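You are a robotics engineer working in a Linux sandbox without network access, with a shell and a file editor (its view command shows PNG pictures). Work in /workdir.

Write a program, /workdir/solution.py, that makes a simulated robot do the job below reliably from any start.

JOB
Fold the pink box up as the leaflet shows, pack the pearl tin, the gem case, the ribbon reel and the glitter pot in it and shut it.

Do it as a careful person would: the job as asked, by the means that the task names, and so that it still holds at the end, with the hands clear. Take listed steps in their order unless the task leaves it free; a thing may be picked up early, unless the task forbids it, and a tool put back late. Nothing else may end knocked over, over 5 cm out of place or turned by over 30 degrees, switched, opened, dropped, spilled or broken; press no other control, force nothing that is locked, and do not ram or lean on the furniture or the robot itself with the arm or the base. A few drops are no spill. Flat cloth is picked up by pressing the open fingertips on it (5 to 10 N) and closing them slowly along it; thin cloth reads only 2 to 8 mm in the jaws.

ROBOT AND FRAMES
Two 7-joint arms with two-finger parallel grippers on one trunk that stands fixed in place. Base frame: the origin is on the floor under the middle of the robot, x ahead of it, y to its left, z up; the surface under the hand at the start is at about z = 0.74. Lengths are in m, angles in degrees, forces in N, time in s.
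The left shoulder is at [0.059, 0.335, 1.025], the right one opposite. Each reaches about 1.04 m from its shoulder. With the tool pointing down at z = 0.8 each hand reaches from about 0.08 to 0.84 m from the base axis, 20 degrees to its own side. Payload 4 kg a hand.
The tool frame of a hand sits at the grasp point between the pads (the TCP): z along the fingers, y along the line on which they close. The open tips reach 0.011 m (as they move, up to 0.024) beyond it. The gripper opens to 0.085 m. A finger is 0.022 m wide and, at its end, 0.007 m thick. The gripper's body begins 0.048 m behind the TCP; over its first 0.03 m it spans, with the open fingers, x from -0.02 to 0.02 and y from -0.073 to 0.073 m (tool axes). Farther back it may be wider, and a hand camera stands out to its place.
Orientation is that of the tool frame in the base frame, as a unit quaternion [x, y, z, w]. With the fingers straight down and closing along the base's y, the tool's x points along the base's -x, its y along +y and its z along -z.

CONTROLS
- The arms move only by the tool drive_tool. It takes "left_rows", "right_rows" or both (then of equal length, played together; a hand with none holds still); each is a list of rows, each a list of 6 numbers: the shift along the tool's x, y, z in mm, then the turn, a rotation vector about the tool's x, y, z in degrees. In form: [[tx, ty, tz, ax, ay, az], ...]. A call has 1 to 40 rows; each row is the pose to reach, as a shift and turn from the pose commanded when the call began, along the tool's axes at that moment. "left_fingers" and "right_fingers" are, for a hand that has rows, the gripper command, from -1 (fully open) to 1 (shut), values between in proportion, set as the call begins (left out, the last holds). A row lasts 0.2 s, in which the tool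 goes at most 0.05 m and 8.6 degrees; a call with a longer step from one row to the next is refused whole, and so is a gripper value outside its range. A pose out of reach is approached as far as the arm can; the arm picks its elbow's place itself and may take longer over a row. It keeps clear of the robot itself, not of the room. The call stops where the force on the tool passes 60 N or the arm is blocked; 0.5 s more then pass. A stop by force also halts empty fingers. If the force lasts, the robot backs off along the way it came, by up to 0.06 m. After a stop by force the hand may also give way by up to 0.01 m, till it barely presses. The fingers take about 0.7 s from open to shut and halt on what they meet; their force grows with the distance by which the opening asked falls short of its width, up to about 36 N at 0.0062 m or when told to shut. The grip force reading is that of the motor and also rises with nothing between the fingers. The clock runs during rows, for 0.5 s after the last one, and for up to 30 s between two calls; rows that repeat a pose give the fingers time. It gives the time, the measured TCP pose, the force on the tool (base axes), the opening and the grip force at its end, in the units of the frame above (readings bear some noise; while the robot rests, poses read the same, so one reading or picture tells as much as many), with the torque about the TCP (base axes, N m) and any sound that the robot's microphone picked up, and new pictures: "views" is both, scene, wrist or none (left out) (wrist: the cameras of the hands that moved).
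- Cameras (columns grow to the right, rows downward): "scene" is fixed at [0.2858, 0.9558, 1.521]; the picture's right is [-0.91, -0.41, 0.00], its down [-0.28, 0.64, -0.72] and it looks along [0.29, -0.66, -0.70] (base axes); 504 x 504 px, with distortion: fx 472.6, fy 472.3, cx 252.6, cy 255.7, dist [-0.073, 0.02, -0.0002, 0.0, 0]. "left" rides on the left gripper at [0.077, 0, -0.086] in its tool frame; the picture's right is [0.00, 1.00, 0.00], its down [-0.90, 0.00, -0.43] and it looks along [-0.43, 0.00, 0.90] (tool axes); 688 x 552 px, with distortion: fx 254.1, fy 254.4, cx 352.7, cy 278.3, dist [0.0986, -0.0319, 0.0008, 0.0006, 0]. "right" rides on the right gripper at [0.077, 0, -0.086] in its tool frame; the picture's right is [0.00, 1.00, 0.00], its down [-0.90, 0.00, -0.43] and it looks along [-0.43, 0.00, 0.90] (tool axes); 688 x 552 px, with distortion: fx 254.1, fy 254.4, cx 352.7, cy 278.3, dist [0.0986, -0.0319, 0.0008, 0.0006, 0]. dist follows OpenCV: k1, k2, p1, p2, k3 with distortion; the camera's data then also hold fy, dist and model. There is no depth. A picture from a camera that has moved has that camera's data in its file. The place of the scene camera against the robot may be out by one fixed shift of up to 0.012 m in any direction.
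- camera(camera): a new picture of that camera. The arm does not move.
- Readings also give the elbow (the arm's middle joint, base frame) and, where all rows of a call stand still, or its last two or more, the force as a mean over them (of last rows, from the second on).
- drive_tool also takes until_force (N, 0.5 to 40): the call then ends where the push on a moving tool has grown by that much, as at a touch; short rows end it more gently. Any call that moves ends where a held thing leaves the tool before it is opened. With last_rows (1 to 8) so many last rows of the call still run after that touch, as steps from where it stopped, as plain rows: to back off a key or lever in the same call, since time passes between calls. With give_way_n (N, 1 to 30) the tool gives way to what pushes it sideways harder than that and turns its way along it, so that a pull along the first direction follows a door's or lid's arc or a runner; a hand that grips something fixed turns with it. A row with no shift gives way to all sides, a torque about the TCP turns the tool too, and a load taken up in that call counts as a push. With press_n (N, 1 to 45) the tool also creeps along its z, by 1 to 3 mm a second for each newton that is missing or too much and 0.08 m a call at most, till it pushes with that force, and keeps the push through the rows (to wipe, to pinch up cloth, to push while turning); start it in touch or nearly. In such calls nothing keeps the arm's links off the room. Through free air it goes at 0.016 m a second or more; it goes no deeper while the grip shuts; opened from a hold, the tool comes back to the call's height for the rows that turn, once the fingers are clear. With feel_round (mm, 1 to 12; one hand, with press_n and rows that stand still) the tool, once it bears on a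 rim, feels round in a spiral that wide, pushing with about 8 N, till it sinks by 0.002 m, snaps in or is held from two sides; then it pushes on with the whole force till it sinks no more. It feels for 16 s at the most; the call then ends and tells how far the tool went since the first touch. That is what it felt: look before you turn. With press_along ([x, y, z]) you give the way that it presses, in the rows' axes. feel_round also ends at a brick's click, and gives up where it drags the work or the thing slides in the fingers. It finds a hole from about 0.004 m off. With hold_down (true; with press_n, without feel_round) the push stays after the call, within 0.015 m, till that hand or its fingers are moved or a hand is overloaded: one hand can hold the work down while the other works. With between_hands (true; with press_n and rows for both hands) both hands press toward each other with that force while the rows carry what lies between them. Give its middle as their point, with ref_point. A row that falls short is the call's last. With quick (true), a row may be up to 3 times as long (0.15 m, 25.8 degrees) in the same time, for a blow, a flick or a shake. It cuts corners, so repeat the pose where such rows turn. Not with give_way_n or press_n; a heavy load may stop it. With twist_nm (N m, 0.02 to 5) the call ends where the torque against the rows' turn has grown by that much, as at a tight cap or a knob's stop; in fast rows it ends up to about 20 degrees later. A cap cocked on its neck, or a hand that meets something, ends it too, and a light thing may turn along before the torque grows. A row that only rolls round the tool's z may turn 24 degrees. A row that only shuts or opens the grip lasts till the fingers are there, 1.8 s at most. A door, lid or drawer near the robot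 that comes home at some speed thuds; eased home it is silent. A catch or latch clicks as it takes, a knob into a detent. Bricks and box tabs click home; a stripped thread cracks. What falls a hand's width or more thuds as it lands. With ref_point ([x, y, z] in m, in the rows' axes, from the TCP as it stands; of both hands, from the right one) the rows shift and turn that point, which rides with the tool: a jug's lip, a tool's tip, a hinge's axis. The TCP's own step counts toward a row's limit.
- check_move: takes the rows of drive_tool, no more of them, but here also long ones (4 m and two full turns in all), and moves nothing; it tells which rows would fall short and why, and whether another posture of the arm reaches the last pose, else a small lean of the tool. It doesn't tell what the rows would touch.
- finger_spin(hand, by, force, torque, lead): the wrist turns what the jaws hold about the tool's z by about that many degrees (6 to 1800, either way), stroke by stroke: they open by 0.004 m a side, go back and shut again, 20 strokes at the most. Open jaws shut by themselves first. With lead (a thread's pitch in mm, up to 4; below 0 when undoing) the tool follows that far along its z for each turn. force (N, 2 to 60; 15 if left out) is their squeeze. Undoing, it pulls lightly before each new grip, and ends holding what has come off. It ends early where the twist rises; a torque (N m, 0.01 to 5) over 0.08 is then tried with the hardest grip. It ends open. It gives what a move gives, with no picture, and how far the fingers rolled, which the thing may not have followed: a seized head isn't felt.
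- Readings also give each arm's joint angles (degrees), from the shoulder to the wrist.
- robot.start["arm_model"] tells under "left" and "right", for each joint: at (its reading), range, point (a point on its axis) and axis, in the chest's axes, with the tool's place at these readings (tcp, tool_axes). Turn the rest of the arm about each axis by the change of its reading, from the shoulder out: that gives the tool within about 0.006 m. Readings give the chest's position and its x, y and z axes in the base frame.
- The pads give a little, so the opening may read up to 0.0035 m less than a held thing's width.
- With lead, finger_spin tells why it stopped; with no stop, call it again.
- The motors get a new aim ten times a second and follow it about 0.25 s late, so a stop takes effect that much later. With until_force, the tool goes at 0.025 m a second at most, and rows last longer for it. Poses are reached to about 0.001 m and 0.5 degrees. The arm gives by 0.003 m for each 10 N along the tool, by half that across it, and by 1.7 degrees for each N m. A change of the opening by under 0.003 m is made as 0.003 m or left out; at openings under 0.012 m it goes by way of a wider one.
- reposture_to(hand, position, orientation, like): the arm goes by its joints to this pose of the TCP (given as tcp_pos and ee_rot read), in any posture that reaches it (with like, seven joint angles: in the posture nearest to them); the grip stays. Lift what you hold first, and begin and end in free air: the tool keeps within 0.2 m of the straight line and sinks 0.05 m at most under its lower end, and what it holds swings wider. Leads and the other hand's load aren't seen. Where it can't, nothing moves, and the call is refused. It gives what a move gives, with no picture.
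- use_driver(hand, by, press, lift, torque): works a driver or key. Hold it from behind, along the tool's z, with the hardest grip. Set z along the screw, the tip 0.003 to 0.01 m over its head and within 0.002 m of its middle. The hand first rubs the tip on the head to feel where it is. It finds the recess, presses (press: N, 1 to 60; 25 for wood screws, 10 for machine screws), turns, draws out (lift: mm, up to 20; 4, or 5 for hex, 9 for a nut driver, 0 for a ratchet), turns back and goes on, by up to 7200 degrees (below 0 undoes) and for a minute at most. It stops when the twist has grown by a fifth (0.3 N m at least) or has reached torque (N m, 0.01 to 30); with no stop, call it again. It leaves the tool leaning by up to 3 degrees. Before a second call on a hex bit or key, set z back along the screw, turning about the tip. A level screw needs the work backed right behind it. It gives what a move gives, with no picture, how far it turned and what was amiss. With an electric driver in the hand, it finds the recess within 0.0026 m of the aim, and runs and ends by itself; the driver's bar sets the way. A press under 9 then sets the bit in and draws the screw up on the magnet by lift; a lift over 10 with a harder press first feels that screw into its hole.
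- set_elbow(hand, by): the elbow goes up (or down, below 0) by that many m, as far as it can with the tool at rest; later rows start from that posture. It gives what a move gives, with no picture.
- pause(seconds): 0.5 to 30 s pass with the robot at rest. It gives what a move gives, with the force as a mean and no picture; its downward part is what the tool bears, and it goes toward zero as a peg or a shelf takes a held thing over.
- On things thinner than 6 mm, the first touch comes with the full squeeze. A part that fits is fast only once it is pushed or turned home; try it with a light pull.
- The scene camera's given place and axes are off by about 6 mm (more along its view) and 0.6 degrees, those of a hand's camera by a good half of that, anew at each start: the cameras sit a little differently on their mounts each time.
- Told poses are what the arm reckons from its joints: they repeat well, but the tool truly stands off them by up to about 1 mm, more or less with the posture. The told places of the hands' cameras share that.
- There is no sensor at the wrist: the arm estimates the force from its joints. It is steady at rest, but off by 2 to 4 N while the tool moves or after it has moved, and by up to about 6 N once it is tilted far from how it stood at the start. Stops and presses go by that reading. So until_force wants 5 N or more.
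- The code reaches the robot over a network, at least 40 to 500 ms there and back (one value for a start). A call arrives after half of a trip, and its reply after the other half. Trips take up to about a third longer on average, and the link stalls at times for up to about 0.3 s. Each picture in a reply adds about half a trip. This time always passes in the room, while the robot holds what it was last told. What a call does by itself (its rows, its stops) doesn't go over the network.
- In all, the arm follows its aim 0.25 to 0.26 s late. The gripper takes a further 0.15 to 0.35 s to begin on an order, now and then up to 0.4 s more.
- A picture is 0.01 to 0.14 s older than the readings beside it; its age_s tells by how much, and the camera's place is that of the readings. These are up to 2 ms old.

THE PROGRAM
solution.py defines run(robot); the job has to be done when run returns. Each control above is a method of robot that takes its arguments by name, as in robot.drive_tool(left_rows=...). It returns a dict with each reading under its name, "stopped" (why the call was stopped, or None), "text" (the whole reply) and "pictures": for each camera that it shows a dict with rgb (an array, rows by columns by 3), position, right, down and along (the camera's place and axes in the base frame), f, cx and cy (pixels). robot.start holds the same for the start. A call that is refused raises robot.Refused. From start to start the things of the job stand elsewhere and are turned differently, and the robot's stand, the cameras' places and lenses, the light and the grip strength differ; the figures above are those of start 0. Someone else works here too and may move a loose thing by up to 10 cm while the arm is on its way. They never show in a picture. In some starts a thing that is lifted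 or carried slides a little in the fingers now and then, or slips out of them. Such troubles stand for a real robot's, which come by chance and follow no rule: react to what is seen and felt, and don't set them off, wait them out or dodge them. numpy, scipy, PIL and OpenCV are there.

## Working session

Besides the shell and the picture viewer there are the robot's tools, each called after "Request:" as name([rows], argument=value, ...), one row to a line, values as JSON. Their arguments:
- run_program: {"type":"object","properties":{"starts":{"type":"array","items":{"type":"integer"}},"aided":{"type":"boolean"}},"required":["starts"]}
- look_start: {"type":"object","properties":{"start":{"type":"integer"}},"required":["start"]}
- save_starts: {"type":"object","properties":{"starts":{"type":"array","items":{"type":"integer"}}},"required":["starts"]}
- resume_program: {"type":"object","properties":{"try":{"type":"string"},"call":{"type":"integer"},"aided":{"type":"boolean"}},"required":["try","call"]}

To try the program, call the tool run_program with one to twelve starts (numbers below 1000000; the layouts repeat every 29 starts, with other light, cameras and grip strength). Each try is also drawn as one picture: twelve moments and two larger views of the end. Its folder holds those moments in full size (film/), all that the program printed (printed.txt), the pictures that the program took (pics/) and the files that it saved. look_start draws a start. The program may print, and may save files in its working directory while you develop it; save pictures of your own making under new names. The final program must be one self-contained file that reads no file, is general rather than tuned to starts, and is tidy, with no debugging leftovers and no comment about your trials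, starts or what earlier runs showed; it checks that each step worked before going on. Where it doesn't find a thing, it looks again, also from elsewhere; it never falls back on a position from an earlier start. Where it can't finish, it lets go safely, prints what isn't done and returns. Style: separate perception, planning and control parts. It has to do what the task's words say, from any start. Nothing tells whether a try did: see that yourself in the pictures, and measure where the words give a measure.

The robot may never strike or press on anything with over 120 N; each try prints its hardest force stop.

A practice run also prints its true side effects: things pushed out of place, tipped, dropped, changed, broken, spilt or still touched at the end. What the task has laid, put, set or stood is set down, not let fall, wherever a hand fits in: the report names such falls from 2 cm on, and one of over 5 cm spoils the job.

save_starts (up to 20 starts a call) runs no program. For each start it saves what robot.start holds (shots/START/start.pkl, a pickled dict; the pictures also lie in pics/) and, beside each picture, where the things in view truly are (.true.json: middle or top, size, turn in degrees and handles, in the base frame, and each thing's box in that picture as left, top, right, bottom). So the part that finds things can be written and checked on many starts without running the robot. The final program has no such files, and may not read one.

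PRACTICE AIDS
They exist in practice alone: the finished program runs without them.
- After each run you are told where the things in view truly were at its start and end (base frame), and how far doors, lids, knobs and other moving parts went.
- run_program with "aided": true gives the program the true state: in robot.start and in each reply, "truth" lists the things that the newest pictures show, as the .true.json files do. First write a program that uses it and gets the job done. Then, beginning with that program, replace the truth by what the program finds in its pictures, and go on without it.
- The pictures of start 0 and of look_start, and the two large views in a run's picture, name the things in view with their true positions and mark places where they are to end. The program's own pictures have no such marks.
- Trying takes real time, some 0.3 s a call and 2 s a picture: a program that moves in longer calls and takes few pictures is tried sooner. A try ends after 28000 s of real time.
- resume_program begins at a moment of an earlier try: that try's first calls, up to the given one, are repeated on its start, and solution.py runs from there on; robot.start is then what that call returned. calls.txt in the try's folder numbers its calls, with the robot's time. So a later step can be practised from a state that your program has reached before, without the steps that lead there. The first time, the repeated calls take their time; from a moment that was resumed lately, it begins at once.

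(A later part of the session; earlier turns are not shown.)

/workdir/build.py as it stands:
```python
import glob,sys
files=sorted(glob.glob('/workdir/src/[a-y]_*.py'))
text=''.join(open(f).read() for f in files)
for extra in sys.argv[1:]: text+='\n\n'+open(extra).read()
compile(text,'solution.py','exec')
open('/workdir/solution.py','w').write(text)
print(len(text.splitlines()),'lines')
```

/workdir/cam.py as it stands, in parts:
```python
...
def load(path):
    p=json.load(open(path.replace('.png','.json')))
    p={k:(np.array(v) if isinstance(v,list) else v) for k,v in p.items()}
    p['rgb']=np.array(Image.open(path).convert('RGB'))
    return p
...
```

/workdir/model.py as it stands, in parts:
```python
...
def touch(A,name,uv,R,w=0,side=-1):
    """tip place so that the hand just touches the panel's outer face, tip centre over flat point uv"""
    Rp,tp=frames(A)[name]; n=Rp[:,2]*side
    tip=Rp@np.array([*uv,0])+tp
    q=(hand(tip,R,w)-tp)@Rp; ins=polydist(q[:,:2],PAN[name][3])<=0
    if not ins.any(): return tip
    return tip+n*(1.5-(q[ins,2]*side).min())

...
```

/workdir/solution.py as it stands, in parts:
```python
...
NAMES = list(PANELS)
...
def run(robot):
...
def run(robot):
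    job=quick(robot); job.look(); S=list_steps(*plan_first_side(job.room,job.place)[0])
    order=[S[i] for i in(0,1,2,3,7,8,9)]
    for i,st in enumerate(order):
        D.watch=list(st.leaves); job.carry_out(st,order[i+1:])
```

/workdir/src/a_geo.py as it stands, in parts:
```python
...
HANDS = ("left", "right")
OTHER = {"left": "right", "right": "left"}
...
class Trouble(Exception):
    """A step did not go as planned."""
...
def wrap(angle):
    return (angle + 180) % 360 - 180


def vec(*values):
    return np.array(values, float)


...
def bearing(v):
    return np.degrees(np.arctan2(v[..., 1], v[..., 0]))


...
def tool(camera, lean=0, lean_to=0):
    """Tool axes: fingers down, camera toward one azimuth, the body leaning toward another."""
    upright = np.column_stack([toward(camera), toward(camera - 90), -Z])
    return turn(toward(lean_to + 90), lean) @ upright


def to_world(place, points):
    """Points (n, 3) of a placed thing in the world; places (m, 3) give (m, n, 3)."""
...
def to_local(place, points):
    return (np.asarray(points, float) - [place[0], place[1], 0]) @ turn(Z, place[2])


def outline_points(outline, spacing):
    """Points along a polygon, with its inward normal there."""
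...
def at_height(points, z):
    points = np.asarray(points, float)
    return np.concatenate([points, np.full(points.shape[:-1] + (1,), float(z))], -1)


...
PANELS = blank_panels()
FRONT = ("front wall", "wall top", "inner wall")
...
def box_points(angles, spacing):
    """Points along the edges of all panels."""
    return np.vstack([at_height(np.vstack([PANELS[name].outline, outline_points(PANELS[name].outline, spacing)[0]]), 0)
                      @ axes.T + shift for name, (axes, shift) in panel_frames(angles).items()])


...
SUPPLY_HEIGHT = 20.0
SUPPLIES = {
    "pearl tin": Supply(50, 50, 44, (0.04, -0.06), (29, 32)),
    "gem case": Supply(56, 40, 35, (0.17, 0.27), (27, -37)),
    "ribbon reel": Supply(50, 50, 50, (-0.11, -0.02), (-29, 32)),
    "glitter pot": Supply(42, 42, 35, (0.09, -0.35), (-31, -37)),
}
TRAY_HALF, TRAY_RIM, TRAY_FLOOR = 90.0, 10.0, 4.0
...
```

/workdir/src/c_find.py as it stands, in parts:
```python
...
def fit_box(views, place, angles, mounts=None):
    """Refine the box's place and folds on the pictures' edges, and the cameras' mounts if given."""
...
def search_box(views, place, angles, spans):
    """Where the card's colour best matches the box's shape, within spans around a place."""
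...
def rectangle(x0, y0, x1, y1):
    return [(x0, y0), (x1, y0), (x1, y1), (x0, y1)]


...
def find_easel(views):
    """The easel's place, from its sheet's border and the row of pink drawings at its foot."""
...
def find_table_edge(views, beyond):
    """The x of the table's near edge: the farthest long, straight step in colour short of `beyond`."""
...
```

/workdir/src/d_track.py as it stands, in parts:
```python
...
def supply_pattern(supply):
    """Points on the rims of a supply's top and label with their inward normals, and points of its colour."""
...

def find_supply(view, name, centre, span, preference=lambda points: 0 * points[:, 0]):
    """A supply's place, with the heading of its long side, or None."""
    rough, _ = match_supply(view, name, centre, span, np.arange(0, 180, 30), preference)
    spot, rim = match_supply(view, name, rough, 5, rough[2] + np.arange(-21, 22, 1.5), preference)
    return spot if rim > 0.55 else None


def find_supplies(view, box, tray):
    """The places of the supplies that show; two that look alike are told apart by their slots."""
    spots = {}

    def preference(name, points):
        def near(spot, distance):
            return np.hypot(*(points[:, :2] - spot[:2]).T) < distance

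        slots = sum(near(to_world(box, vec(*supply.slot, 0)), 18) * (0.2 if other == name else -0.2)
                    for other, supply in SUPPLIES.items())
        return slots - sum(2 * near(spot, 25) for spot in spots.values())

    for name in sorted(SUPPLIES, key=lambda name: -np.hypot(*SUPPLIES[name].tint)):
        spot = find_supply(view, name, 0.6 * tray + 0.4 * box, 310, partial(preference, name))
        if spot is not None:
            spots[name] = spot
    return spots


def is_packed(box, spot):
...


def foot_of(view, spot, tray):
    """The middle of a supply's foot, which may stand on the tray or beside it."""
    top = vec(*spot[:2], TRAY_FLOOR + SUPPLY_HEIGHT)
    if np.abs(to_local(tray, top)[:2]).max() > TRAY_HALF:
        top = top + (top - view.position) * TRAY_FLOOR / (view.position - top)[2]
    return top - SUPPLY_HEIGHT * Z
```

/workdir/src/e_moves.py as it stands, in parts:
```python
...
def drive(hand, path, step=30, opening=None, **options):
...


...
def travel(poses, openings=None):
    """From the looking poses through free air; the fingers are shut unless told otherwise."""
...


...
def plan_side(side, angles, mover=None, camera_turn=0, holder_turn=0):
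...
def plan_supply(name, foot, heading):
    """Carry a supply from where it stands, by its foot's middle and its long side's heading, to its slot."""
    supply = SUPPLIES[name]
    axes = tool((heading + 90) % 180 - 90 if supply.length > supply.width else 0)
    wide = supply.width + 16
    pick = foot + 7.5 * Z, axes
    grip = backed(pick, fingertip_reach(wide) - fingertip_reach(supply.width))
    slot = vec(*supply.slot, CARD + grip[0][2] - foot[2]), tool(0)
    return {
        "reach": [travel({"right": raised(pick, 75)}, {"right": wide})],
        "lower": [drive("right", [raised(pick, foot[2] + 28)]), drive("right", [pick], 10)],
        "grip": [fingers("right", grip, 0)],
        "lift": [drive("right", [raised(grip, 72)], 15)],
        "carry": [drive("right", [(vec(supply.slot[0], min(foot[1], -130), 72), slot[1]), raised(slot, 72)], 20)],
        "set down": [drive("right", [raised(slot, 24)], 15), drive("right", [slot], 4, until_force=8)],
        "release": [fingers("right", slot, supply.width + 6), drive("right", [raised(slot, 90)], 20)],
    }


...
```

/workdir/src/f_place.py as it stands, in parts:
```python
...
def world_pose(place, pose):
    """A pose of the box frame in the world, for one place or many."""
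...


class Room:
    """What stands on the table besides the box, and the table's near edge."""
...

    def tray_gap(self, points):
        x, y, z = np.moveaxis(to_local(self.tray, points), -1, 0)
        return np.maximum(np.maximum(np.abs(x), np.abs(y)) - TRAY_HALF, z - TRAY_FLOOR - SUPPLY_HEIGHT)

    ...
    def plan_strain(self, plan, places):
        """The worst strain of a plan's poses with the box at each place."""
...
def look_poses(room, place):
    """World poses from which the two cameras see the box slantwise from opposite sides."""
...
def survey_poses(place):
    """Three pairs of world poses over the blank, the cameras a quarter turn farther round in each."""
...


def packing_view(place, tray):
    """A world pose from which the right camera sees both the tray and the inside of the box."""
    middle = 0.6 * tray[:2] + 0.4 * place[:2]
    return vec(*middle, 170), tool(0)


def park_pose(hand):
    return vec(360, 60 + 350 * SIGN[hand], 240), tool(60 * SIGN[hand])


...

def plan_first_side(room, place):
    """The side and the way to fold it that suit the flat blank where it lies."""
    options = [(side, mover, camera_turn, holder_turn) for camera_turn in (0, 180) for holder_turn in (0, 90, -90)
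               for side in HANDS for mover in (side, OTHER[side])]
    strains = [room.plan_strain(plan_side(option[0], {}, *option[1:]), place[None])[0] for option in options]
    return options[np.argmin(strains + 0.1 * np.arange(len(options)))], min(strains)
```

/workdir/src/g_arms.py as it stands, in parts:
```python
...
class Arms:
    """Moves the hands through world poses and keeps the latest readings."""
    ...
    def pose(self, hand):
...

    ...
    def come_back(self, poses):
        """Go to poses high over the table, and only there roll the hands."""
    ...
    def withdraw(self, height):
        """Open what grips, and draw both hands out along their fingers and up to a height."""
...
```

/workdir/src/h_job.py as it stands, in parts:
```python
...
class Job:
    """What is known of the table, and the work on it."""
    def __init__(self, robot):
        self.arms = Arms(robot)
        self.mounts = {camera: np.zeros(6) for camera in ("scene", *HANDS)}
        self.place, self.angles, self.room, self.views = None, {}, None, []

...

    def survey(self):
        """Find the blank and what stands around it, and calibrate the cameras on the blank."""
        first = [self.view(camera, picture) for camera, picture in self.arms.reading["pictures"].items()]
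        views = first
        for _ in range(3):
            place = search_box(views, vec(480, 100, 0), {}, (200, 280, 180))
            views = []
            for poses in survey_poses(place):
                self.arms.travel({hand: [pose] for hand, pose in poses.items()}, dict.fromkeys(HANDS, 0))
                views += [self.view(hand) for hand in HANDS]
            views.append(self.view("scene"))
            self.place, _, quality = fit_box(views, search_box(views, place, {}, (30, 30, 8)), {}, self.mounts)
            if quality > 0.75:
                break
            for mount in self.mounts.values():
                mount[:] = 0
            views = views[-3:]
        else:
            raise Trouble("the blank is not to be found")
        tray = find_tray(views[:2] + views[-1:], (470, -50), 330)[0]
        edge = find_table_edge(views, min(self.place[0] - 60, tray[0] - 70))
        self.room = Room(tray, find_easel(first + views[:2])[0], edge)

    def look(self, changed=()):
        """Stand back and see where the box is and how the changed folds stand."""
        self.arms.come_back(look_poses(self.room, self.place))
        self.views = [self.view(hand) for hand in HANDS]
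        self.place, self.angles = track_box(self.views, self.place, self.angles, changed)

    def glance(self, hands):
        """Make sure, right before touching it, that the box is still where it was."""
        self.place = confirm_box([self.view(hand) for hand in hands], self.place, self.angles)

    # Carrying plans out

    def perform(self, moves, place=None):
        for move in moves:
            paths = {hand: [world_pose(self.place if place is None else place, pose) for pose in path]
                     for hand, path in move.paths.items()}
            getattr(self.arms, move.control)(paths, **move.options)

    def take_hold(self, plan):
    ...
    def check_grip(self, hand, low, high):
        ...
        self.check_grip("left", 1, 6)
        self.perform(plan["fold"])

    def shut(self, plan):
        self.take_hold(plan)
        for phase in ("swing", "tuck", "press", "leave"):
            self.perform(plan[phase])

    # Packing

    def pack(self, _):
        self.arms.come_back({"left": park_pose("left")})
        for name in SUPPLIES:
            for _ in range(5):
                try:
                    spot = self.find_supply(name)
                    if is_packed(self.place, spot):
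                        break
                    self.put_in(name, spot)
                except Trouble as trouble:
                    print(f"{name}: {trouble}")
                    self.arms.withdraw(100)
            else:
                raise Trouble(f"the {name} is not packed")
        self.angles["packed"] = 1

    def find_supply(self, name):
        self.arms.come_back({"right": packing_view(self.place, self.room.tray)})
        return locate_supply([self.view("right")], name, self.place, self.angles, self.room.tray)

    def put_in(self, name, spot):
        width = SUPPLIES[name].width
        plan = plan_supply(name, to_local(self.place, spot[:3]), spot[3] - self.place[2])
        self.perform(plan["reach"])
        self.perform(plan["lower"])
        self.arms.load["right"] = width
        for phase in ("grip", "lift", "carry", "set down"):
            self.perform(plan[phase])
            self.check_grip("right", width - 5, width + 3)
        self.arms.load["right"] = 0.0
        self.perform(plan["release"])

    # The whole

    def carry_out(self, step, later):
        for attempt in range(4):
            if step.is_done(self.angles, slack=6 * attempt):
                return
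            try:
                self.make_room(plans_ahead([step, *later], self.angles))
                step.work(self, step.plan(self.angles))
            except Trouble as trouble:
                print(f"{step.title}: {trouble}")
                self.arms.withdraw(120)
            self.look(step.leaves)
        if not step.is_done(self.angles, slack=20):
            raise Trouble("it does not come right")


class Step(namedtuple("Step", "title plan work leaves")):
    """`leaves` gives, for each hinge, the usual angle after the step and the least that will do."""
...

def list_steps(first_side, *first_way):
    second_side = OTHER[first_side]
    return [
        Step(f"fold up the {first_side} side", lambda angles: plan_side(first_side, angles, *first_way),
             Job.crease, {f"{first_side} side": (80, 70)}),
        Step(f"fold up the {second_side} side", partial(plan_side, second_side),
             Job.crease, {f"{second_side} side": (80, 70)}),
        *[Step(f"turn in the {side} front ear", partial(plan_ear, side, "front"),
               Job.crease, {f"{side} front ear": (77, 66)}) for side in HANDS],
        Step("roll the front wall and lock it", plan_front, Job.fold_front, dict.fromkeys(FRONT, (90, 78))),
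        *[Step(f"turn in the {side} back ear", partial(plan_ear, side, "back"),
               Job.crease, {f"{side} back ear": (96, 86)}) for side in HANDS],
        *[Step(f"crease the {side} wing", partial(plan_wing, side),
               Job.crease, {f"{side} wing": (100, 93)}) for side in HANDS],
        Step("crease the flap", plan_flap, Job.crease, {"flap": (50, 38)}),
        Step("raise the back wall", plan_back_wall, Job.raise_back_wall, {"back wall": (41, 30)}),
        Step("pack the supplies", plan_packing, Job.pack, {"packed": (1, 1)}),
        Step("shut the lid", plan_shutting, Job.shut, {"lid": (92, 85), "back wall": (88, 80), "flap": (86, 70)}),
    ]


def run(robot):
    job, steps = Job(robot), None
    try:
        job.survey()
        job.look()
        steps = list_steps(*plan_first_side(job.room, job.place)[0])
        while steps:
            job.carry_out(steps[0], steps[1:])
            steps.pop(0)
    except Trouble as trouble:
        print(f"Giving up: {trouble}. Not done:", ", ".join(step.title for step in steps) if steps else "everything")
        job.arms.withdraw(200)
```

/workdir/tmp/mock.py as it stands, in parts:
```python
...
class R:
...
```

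```bash
cd /workdir && python3 - <<'E'
p='src/h_job.py'; s=open(p).read()
a=s.index('    def survey(self)'); b=s.index('    # Carrying plans out')
s=s[:a]+'''    def survey(self):
        """Find the blank and what stands around it, and calibrate the cameras on the blank."""
        first = [self.view(camera, picture) for camera, picture in self.arms.reading["pictures"].items()]
        views = first
        for _ in range(3):
            place = search_box(views, vec(480, 100, 0), {}, (200, 280, 180))
            views = []
            for poses in survey_poses(place):
                self.arms.travel({hand: [pose] for hand, pose in poses.items()}, dict.fromkeys(HANDS, 0))
                views += [self.view(hand) for hand in HANDS]
            views.append(self.view("scene"))
            self.place, _, quality = fit_box(views, search_box(views, place, {}, (30, 30, 8)), {}, self.mounts)
            tray, tray_quality = find_tray(first + views)
            if quality > 0.7 and tray_quality > 0.2:
                edge = find_table_edge(views, min(self.place[0] - 60, tray[0] - 70))
                self.room = Room(tray, find_easel(first + views[:2])[0], edge)
                return
            for mount in self.mounts.values():
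                mount[:] = 0
            views = views[-3:]
        raise Trouble("the blank and the tray are not both to be found")

    def look(self, usual=()):
        """Stand back and see where the box is and how the hinges that were worked on stand."""
        elsewhere, lost = survey_poses(self.place), False
        while elsewhere:
            self.arms.come_back(elsewhere.pop() if lost else look_poses(self.room, self.place))
            place, angles, quality = track_box([self.view(hand) for hand in HANDS], self.place, self.angles, dict(usual))
            lost = quality < 0.45
            if not lost:
                far = np.linalg.norm(place[:2] - self.place[:2]) > 40
                self.place, self.angles = place, angles
                if not far:
                    return
        raise Trouble("the box is not to be seen")

    def glance(self, hands):
        """Make sure, right before touching it, that the box is still where it was."""
        if has_moved([self.view(hand) for hand in hands], self.place, self.angles):
            raise Trouble("the box has been moved")

'''+s[b:]
s=s.replace("self.place, self.angles, self.room, self.views = None, {}, None, []","self.place, self.angles, self.room = None, {}, None")
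a=s.index('    # Packing'); b=s.index('    # The whole')
s=s[:a]+'''    # Packing

    def pack(self, _):
        self.arms.come_back({"left": park_pose("left")})
        viewpoint = 0
        for _ in range(16):
            self.arms.come_back({"right": packing_view(self.place, self.room.tray, viewpoint)})
            view = self.view("right")
            if has_moved([view], self.place, self.angles):
                raise Trouble("the box has been moved")
            spots = find_supplies(view, self.place, self.room.tray)
            name = next((name for name in SUPPLIES if name not in spots or not is_packed(self.place, spots[name])), None)
            if name is None:
                self.angles["packed"] = 1
                return
            viewpoint = 0 if name in spots else viewpoint + 1
            if name in spots:
                try:
                    self.put_in(name, spots)
                except Trouble as trouble:
                    print(f"{name}: {trouble}")
                    self.arms.withdraw(100)
        raise Trouble(f"the {name} is not packed")

    def put_in(self, name, spots):
        width, spot = SUPPLIES[name].width, spots[name]
        for stage in ("reach", "lower"):
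            view = self.view("right") if stage == "lower" else None
            if view:
                spot = find_supply(view, name, spot, 12)
                if spot is None:
                    raise Trouble("it has been moved")
            foot = to_local(self.place, foot_of(spot, self.room.tray, self.arms.pose("right")))
            plan = plan_supply(name, foot, grip_heading(self.room, self.place, self.angles, name, {**spots, name: spot}))
            if self.perform(plan[stage]):
                raise Trouble("something is in the fingers' way")
        self.arms.load["right"] = width
        for phase in ("grip", "lift", "carry", "set down"):
            self.perform(plan[phase])
            self.check_grip("right", width - 5, width + 3)
        self.arms.load["right"] = 0.0
        self.perform(plan["release"])

'''+s[b:]
# simpler put_in
a=s.index('    def put_in'); b=s.index('        self.arms.load["right"] = width')
s=s[:a]+'''    def put_in(self, name, spots):
        def plan_for(spot):
            heading = grip_heading(self.room, self.place, self.angles, name, {**spots, name: spot})
            return plan_supply(name, to_local(self.place, self.room.foot(spot)), heading)

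        self.perform(plan_for(spots[name])["reach"])
        spot = find_supply(self.view("right"), name, spots[name], 12, self.room.tray)
        if spot is None:
            raise Trouble("it has been moved")
        plan, width = plan_for(spot), SUPPLIES[name].width
        if self.perform(plan["lower"]):
            raise Trouble("something is in the fingers' way")
'''+s[b:]
s=s.replace('''    def perform(self, moves, place=None):
        for move in moves:
            paths = {hand: [world_pose(self.place if place is None else place, pose) for pose in path]
                     for hand, path in move.paths.items()}
            getattr(self.arms, move.control)(paths, **move.options)
''','''    def perform(self, moves):
        """Make moves of the box frame; True if the last one ended at a touch."""
        touched = False
        for move in moves:
            paths = {hand: [world_pose(self.place, pose) for pose in path] for hand, path in move.paths.items()}
            touched = getattr(self.arms, move.control)(paths, **move.options)
        return touched
''')
s=s.replace("self.look(step.leaves)","self.look({name: usual for name, (usual, _) in step.leaves.items() if name in PANELS})")
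a=s.index('def list_steps'); b=s.index('        *[Step(f"turn in the {side} front ear"')
s=s[:a]+'''def list_steps(job):
    def side_leaves(side):
        return {f"{side} side": (88, 70), f"{side} front ear": (-18, -90), f"{side} back ear": (-18, -90)}

    first = min(HANDS, key=lambda side: plan_first_side(job.room, job.place, side, {})[1])
    return [
        Step(f"fold up the {first} side", lambda angles: plan_first_side(job.room, job.place, first, angles)[0],
             Job.crease, side_leaves(first)),
        Step(f"fold up the {OTHER[first]} side", partial(plan_side, OTHER[first]), Job.crease, side_leaves(OTHER[first])),
'''+s[b:]
s=s.replace('(77, 66)','(79, 68)').replace('(96, 86)','(102, 88)').replace('(100, 93)','(101, 93)').replace('(50, 38)','(48, 36)')
s=s.replace('''Job.fold_front, dict.fromkeys(FRONT, (90, 78))),''','''Job.fold_front,
             {"front wall": (89, 78), "wall top": (86, 45), "inner wall": (92, 45)}),''')
s=s.replace('''{"lid": (92, 85), "back wall": (88, 80), "flap": (86, 70)}''','''{"back wall": (88, 80), "lid": (94, 85), "flap": (86, 0)}''')
s=s.replace("list_steps(*plan_first_side(job.room, job.place)[0])","list_steps(job)")
open(p,'w').write(s)

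p='src/d_track.py'; s=open(p).read()
s=s.replace('''def find_supply(view, name, centre, span, preference=lambda points: 0 * points[:, 0]):
    """A supply's place, with the heading of its long side, or None."""''','''def find_supply(view, name, centre, span, tray, preference=lambda points: 0 * points[:, 0]):
    """A supply's place on the tray or beside it, with the heading of its long side, or None."""''')
s=s.replace('''    return spot if rim > 0.55 else None''','''    if not is_on_tray(tray, spot):
        spot[:2] += (spot - view.position)[:2] * TRAY_FLOOR / (view.position[2] - TRAY_FLOOR - SUPPLY_HEIGHT)
    return spot if rim > 0.55 else None''')
s=s.replace("310, partial(preference","310, tray, partial(preference")
s=s[:s.index('def foot_of')]+'''def is_on_tray(tray, spot):
    return np.abs(to_local(tray, vec(*spot[:2], 0))).max() < TRAY_HALF
'''
open(p,'w').write(s)

p='src/f_place.py'; s=open(p).read()
s=s.replace('''    def tray_gap(self, points):''','''    def foot(self, spot):
        """The middle of the foot of a supply at a place."""
        return vec(*spot[:2], TRAY_FLOOR * is_on_tray(self.tray, spot))

    def tray_gap(self, points):''')
a=s.index('def packing_view'); b=s.index('def park_pose')
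s=s[:a]+'''def packing_view(place, tray, viewpoint):
    """One of several world poses from which the right camera sees the tray and the inside of the box."""
    share, ahead, height = ((0.6, 0, 170), (0.3, -20, 200), (0.9, -60, 210), (0.9, 70, 210))[viewpoint % 4]
    return vec(*(share * tray + (1 - share) * place)[:2], height) + ahead * X, tool(0)


def grip_heading(room, place, angles, name, spots):
    """The hand's heading in the box frame for taking a supply, clear of the box, the tray and the others."""
    supply, spot = SUPPLIES[name], spots[name]
    if supply.length > supply.width:
        return (spot[2] - place[2] + 90) % 180 - 90
    rim = outline_points(rectangle(-TRAY_HALF, -TRAY_HALF, TRAY_HALF, TRAY_HALF), 6)[0]
    around = np.vstack([to_world(place, box_points(angles, 8)), to_world(room.tray, at_height(rim, TRAY_RIM - 7))]
                       + [to_world(other, at_height(supply_pattern(SUPPLIES[key])[0], 14))
                          for key, other in spots.items() if key != name])
    finger = supply.width / 2 + 11
    half = np.array([(7, finger, -4, 5), (-7, finger, -4, 5), (0, 46, -45, 14), (0, 55, -80, 20), (80, 0, -122, 30)])
    balls = np.vstack([half, half * [1, -1, 1, 1]])

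    def clearance(heading):
        centres = room.foot(spot) + 7.5 * Z + balls[:, :3] @ tool(place[2] + heading).T
        return min(np.min(np.linalg.norm(centres[:, None] - around, axis=2) - balls[:, 3:]), 6)

    return max(sorted(range(-90, 91, 15), key=abs), key=clearance)


'''+s[b:]
a=s.index('def plan_first_side'); 
s=s[:a]+'''def plan_first_side(room, place, side, angles):
    """The way to fold up a side that suits the blank where it lies, and its strain."""
    plans = [plan_side(side, angles, mover, camera_turn, holder_turn)
             for camera_turn in (0, 180) for holder_turn in (0, 90, -90) for mover in (side, OTHER[side])]
    strains = [room.plan_strain(plan, place[None])[0] + 0.2 * rank for rank, plan in enumerate(plans)]
    return plans[np.argmin(strains)], min(strains)
'''
open(p,'w').write(s)

p='src/e_moves.py'; s=open(p).read()
s=s.replace('''    """Carry a supply from where it stands, by its foot's middle and its long side's heading, to its slot."""
    supply = SUPPLIES[name]
    axes = tool((heading + 90) % 180 - 90 if supply.length > supply.width else 0)
    wide = supply.width + 16
    pick = foot + 7.5 * Z, axes''','''    """Take a supply with the hand at a heading, carry it low over the side wall and set it into its slot."""
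    supply = SUPPLIES[name]
    wide = supply.width + 16
    pick = foot + 7.5 * Z, tool(heading)''')
s=s.replace('''drive("right", [pick], 10)],''','''drive("right", [pick], 5, until_force=12)],''')
open(p,'w').write(s)
E
cat > tmp/z_check.py <<'E'
import pickle,os
TN={n:'pink box '+n.replace('wing','lid wing').replace('flap','lid flap') for n in NAMES[1:]}
SH={n:''.join(w[0] for w in n.split()).upper() if ' ' in n else n.upper() for n in NAMES[1:]}
class D: T={}; fresh={}; n=0; job=None
def true_state(T):
    A={n:T[t]['now'] for n,t in TN.items() if t in T}
    if 'pink box' not in T: return vec(0,0,0),A
    b=T['pink box']; h=b['yaw']+90
    ax=[np.array(T[n]['axis'])*k for n,k in(('pink box left side',1),('pink box right side',-1)) if n in T]
    if ax: h=h+wrap(bearing(ax[0])-h)/2
    return vec(1000*b['centre'][0],1000*b['centre'][1],wrap(h)),A
_call=Arms.call
def call(self,control,**a):
    r=_call(self,control,**a)
    for t in r.get('truth') or []: D.T[t['name']]=t; D.fresh[t['name']]=t
    if r['stopped'] and 'as was asked' not in r['stopped']: log('STOP',control,r['stopped'][:110])
    return r
Arms.call=call
def log(*a):
    open('log.txt','a').write(f"{D.job.arms.reading['time']:.0f}s "+' '.join(map(str,a))+'\n')
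_view=Job.view
def view(self,camera,picture=None):
    D.job=self
    picture=picture or self.arms.call("camera",camera=camera)["pictures"][camera]
    v=_view(self,camera,picture)
    v.rec=dict(camera=camera,picture={**picture,'rgb':cv2.imencode('.png',np.asarray(picture['rgb']))[1]},opening=self.arms.width(camera) if camera in HANDS else None,mount=self.mounts[camera].copy(),blockers=v.blockers)
    return v
Job.view=view
def record(kind,views,**k):
    D.n+=1; pickle.dump(dict(kind=kind,views=[v.rec for v in views],T=dict(D.T),fresh=list(D.fresh),time=D.job.arms.reading['time'],**k),open(f'rec{D.n:03d}_{kind}.pkl','wb')); D.fresh={}
_track,_moved,_supplies,_supply,_tray=track_box,has_moved,find_supplies,find_supply,find_tray
def track_box(views,place,angles,usual):
    record('look',views,place=place,angles=dict(angles),changed=dict(usual))
    p,A,q=_track(views,place,angles,usual); tp,tA=true_state(D.T)
    log(D.n,'look',np.round(p).astype(int),'err',np.round(p-tp,1) if D.T else '','q%.2f'%q,' '.join(f"{SH[n]} {A[n]:.0f}/{tA.get(n,999):.0f}" for n in usual),'clicks %d'%D.job.arms.clicks if 'inner wall' in usual else '')
    return p,A,q
def has_moved(views,place,angles):
    record('glance',views,place=place,angles=dict(angles))
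    m=_moved(views,place,angles); tp,_=true_state(D.T)
    if m or (D.T and np.abs(tp-place).max()>4): log(D.n,'glance moved',m,np.round(tp-place,1))
    return m
def find_supplies(view,box,tray):
    record('supply',[view],place=box,angles=dict(D.job.angles),tray=tray)
    D.inner=True; S=_supplies(view,box,tray); D.inner=False
    log(D.n,'supplies',' '.join(n[:3]+(str(np.round(to_local(box,vec(*S[n][:2],0))[:2]).astype(int))+('e%.0f'%np.linalg.norm(S[n][:2]-1000*np.array(D.T[n]['centre'][:2])) if n in D.T else '') if n in S else ' NONE') for n in SUPPLIES))
    return S
def find_supply(view,name,centre,span,tray,*a):
    s=_supply(view,name,centre,span,tray,*a)
    if not D.inner:
        record('near',[view],name=name,centre=centre,tray=tray)
        log(D.n,'near',name,None if s is None else np.round(s[:2]-(1000*np.array(D.T[name]['centre'][:2]) if name in D.T else centre[:2]),1))
    return s
def find_tray(views):
    record('survey',views); r=_tray(views); D.trayq=r[1]; return r
_survey=Job.survey
def survey(self):
    _survey(self); p,_=true_state(D.T); r=self.room; t=D.T.get('supplies tray')
    log('survey',np.round(self.place),'err',np.round(self.place-p,1),'tray',np.round(r.tray),'q%.2f'%D.trayq,'err',t and np.round(r.tray[:2]-1000*np.array(t['centre'][:2])),'easel',np.round(r.easel),'edge',r.edge)
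Job.survey=survey
E
cat tmp/mock.py | head -60; python3 build.py tmp/z_check.py
```

```text
import sys,os,pickle,time
os.makedirs('/tmp/mock',exist_ok=True); os.chdir('/tmp/mock')
import glob
exec(compile(''.join(open(f).read() for f in sorted(glob.glob('/workdir/src/[a-y]_*.py'))),'job','exec'))
s=int(sys.argv[1]); L=pickle.load(open('/workdir/tmp/layouts.pkl','rb'))[s]
class R:
    class Refused(Exception): pass
    def __init__(s_):
        s_.start=pickle.load(open(f'/workdir/shots/{s}/start.pkl','rb')); s_.r=dict(s_.start); s_.n=0
    def done(s_,dt):
        s_.r['time']+=dt; s_.n+=1; return {**s_.r,'text':'','stopped':None}
    def setp(s_,h,p,A):
        s_.r[h+'_tcp_pos']=p; s_.r[h+'_ee_rot']=Rotation.from_matrix(A).as_quat()
        j,e,w=arm_posture(h,1000*p-TABLE+24*A[:,2],A); old=s_.r[h+'_joint angles'][6]; j[6]=old+wrap(j[6]-old)
        if abs(j[6])>174 or j[3]>145 or j[5]>117 or np.linalg.norm(w-SHOULDER*[1,SIGN[h],1])>734: print('  LIMIT',h,np.round(j),round(s_.r['time']))
        s_.r[h+'_joint angles']=j; s_.r[h+'_elbow']=(e+TABLE)/1000
    def drive_tool(s_,**a):
        for h in HANDS:
            rows=a.get(h+'_rows')
            if rows is None: continue
            n=len(rows); assert 1<=n<=40
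            p=np.array(s_.r[h+'_tcp_pos']); A=Rotation.from_quat(s_.r[h+'_ee_rot']).as_matrix(); prev=(p,A)
            for row in rows:
                now=(p+A@row[:3]/1000,A@Rotation.from_rotvec(row[3:],degrees=True).as_matrix())
                assert np.linalg.norm(now[0]-prev[0])<=.05 and angle_between(now[1],prev[1])<=(24 if not any(row[:5]) else 8.6),row
                prev=now; s_.setp(h,*now)
            if h+'_fingers' in a: assert -1<=a[h+'_fingers']<=1; s_.r[h+'_grip_width']=(1-a[h+'_fingers'])*.0425
        return s_.done(.2*n+.8)
    def camera(s_,camera): return s_.done(.3)
    def pause(s_,seconds): return s_.done(seconds)
    def reposture_to(s_,**a): print('repost'); return s_.done(4)
def survey(self):
    for poses in survey_poses(L['box']): self.arms.travel({hand: [pose] for hand, pose in poses.items()}, dict.fromkeys(HANDS, 0))
    self.place=L['box'].copy(); self.room=Room(L['tray'],L['easel'],L['edge'])
Job.survey=survey; Job.view=lambda s,c:None
Job.check_grip=lambda *a:None
def feel(self,moves): self.perform(moves); return 'left',X
Job.feel_edge=feel; Arms.force=lambda s,h:vec(9,0,0)
_w=Arms.width; Arms.width=lambda s,h:max(_w(s,h),3)
def track_box(views,place,angles,changed):
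    print(round(robot.r['time']),np.round(place),list(changed)); return place,{**angles,**{k:v[0] for k,v in dict(changed).items()}}
confirm_box=lambda v,p,a:p
seen={}
def locate_supply(views,name,place,angles,tray):
    seen[name]=seen.get(name,0)+1
    return np.r_[to_world(tray,vec(42,42,4)),tray[2]] if seen[name]==1 else np.r_[to_world(place,vec(0,0,3)),0]
robot=R(); run(robot); print(robot.n,'calls',robot.r['time'])
1688 lines
```

```bash
cd /workdir && python3 - <<'E'
p='tmp/mock.py'; s=open(p).read()
a=s.index('def track_box')
s=s[:a]+'''def track_box(views,place,angles,usual):
    print(round(robot.r['time']),np.round(place),list(usual)); return place,{**angles,**usual},0.9
has_moved=lambda v,p,a:False
seen={'n':0}
def find_supplies(view,box,tray):
    seen['n']+=1
    return {n:vec(*(to_world(box,vec(*S.slot,0)) if i<seen['n']-1 else to_world(tray,vec(*np.sign(S.slot)*42,0)))[:2],tray[2]) for i,(n,S) in enumerate(SUPPLIES.items())}
find_supply=lambda view,name,centre,span,tray:centre
_g=grip_heading
def grip_heading(*a): h=_g(*a); print('heading',a[3],round(h)); return h
robot=R(); run(robot); print(robot.n,'calls',robot.r['time'])
'''
open(p,'w').write(s)
E
time python3 tmp/mock.py 9 | tail -22; pyflakes solution.py 2>/dev/null | head
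```

```text
118 [517. 119.  -4.] []
139 [517. 119.  -4.] ['left front ear']
159 [517. 119.  -4.] ['right front ear']
231 [517. 119.  -4.] ['front wall', 'wall top', 'inner wall']
265 [517. 119.  -4.] ['left back ear']
298 [517. 119.  -4.] ['right back ear']
320 [397. 134.   1.] []
351 [397. 134.   1.] ['left wing']
382 [397. 134.   1.] ['right wing']
408 [397. 134.   1.] ['flap']
465 [397. 134.   1.] ['back wall']
heading pearl tin 0
heading pearl tin 0
heading gem case -28
heading gem case -28
heading ribbon reel 0
heading ribbon reel 0
heading glitter pot 0
heading glitter pot 0
563 [397. 134.   1.] []
624 [397. 134.   1.] ['back wall', 'lid', 'flap']
288 calls 624.2000000000003
real	0m4.639s
user	0m4.483s
sys	0m0.353s
```

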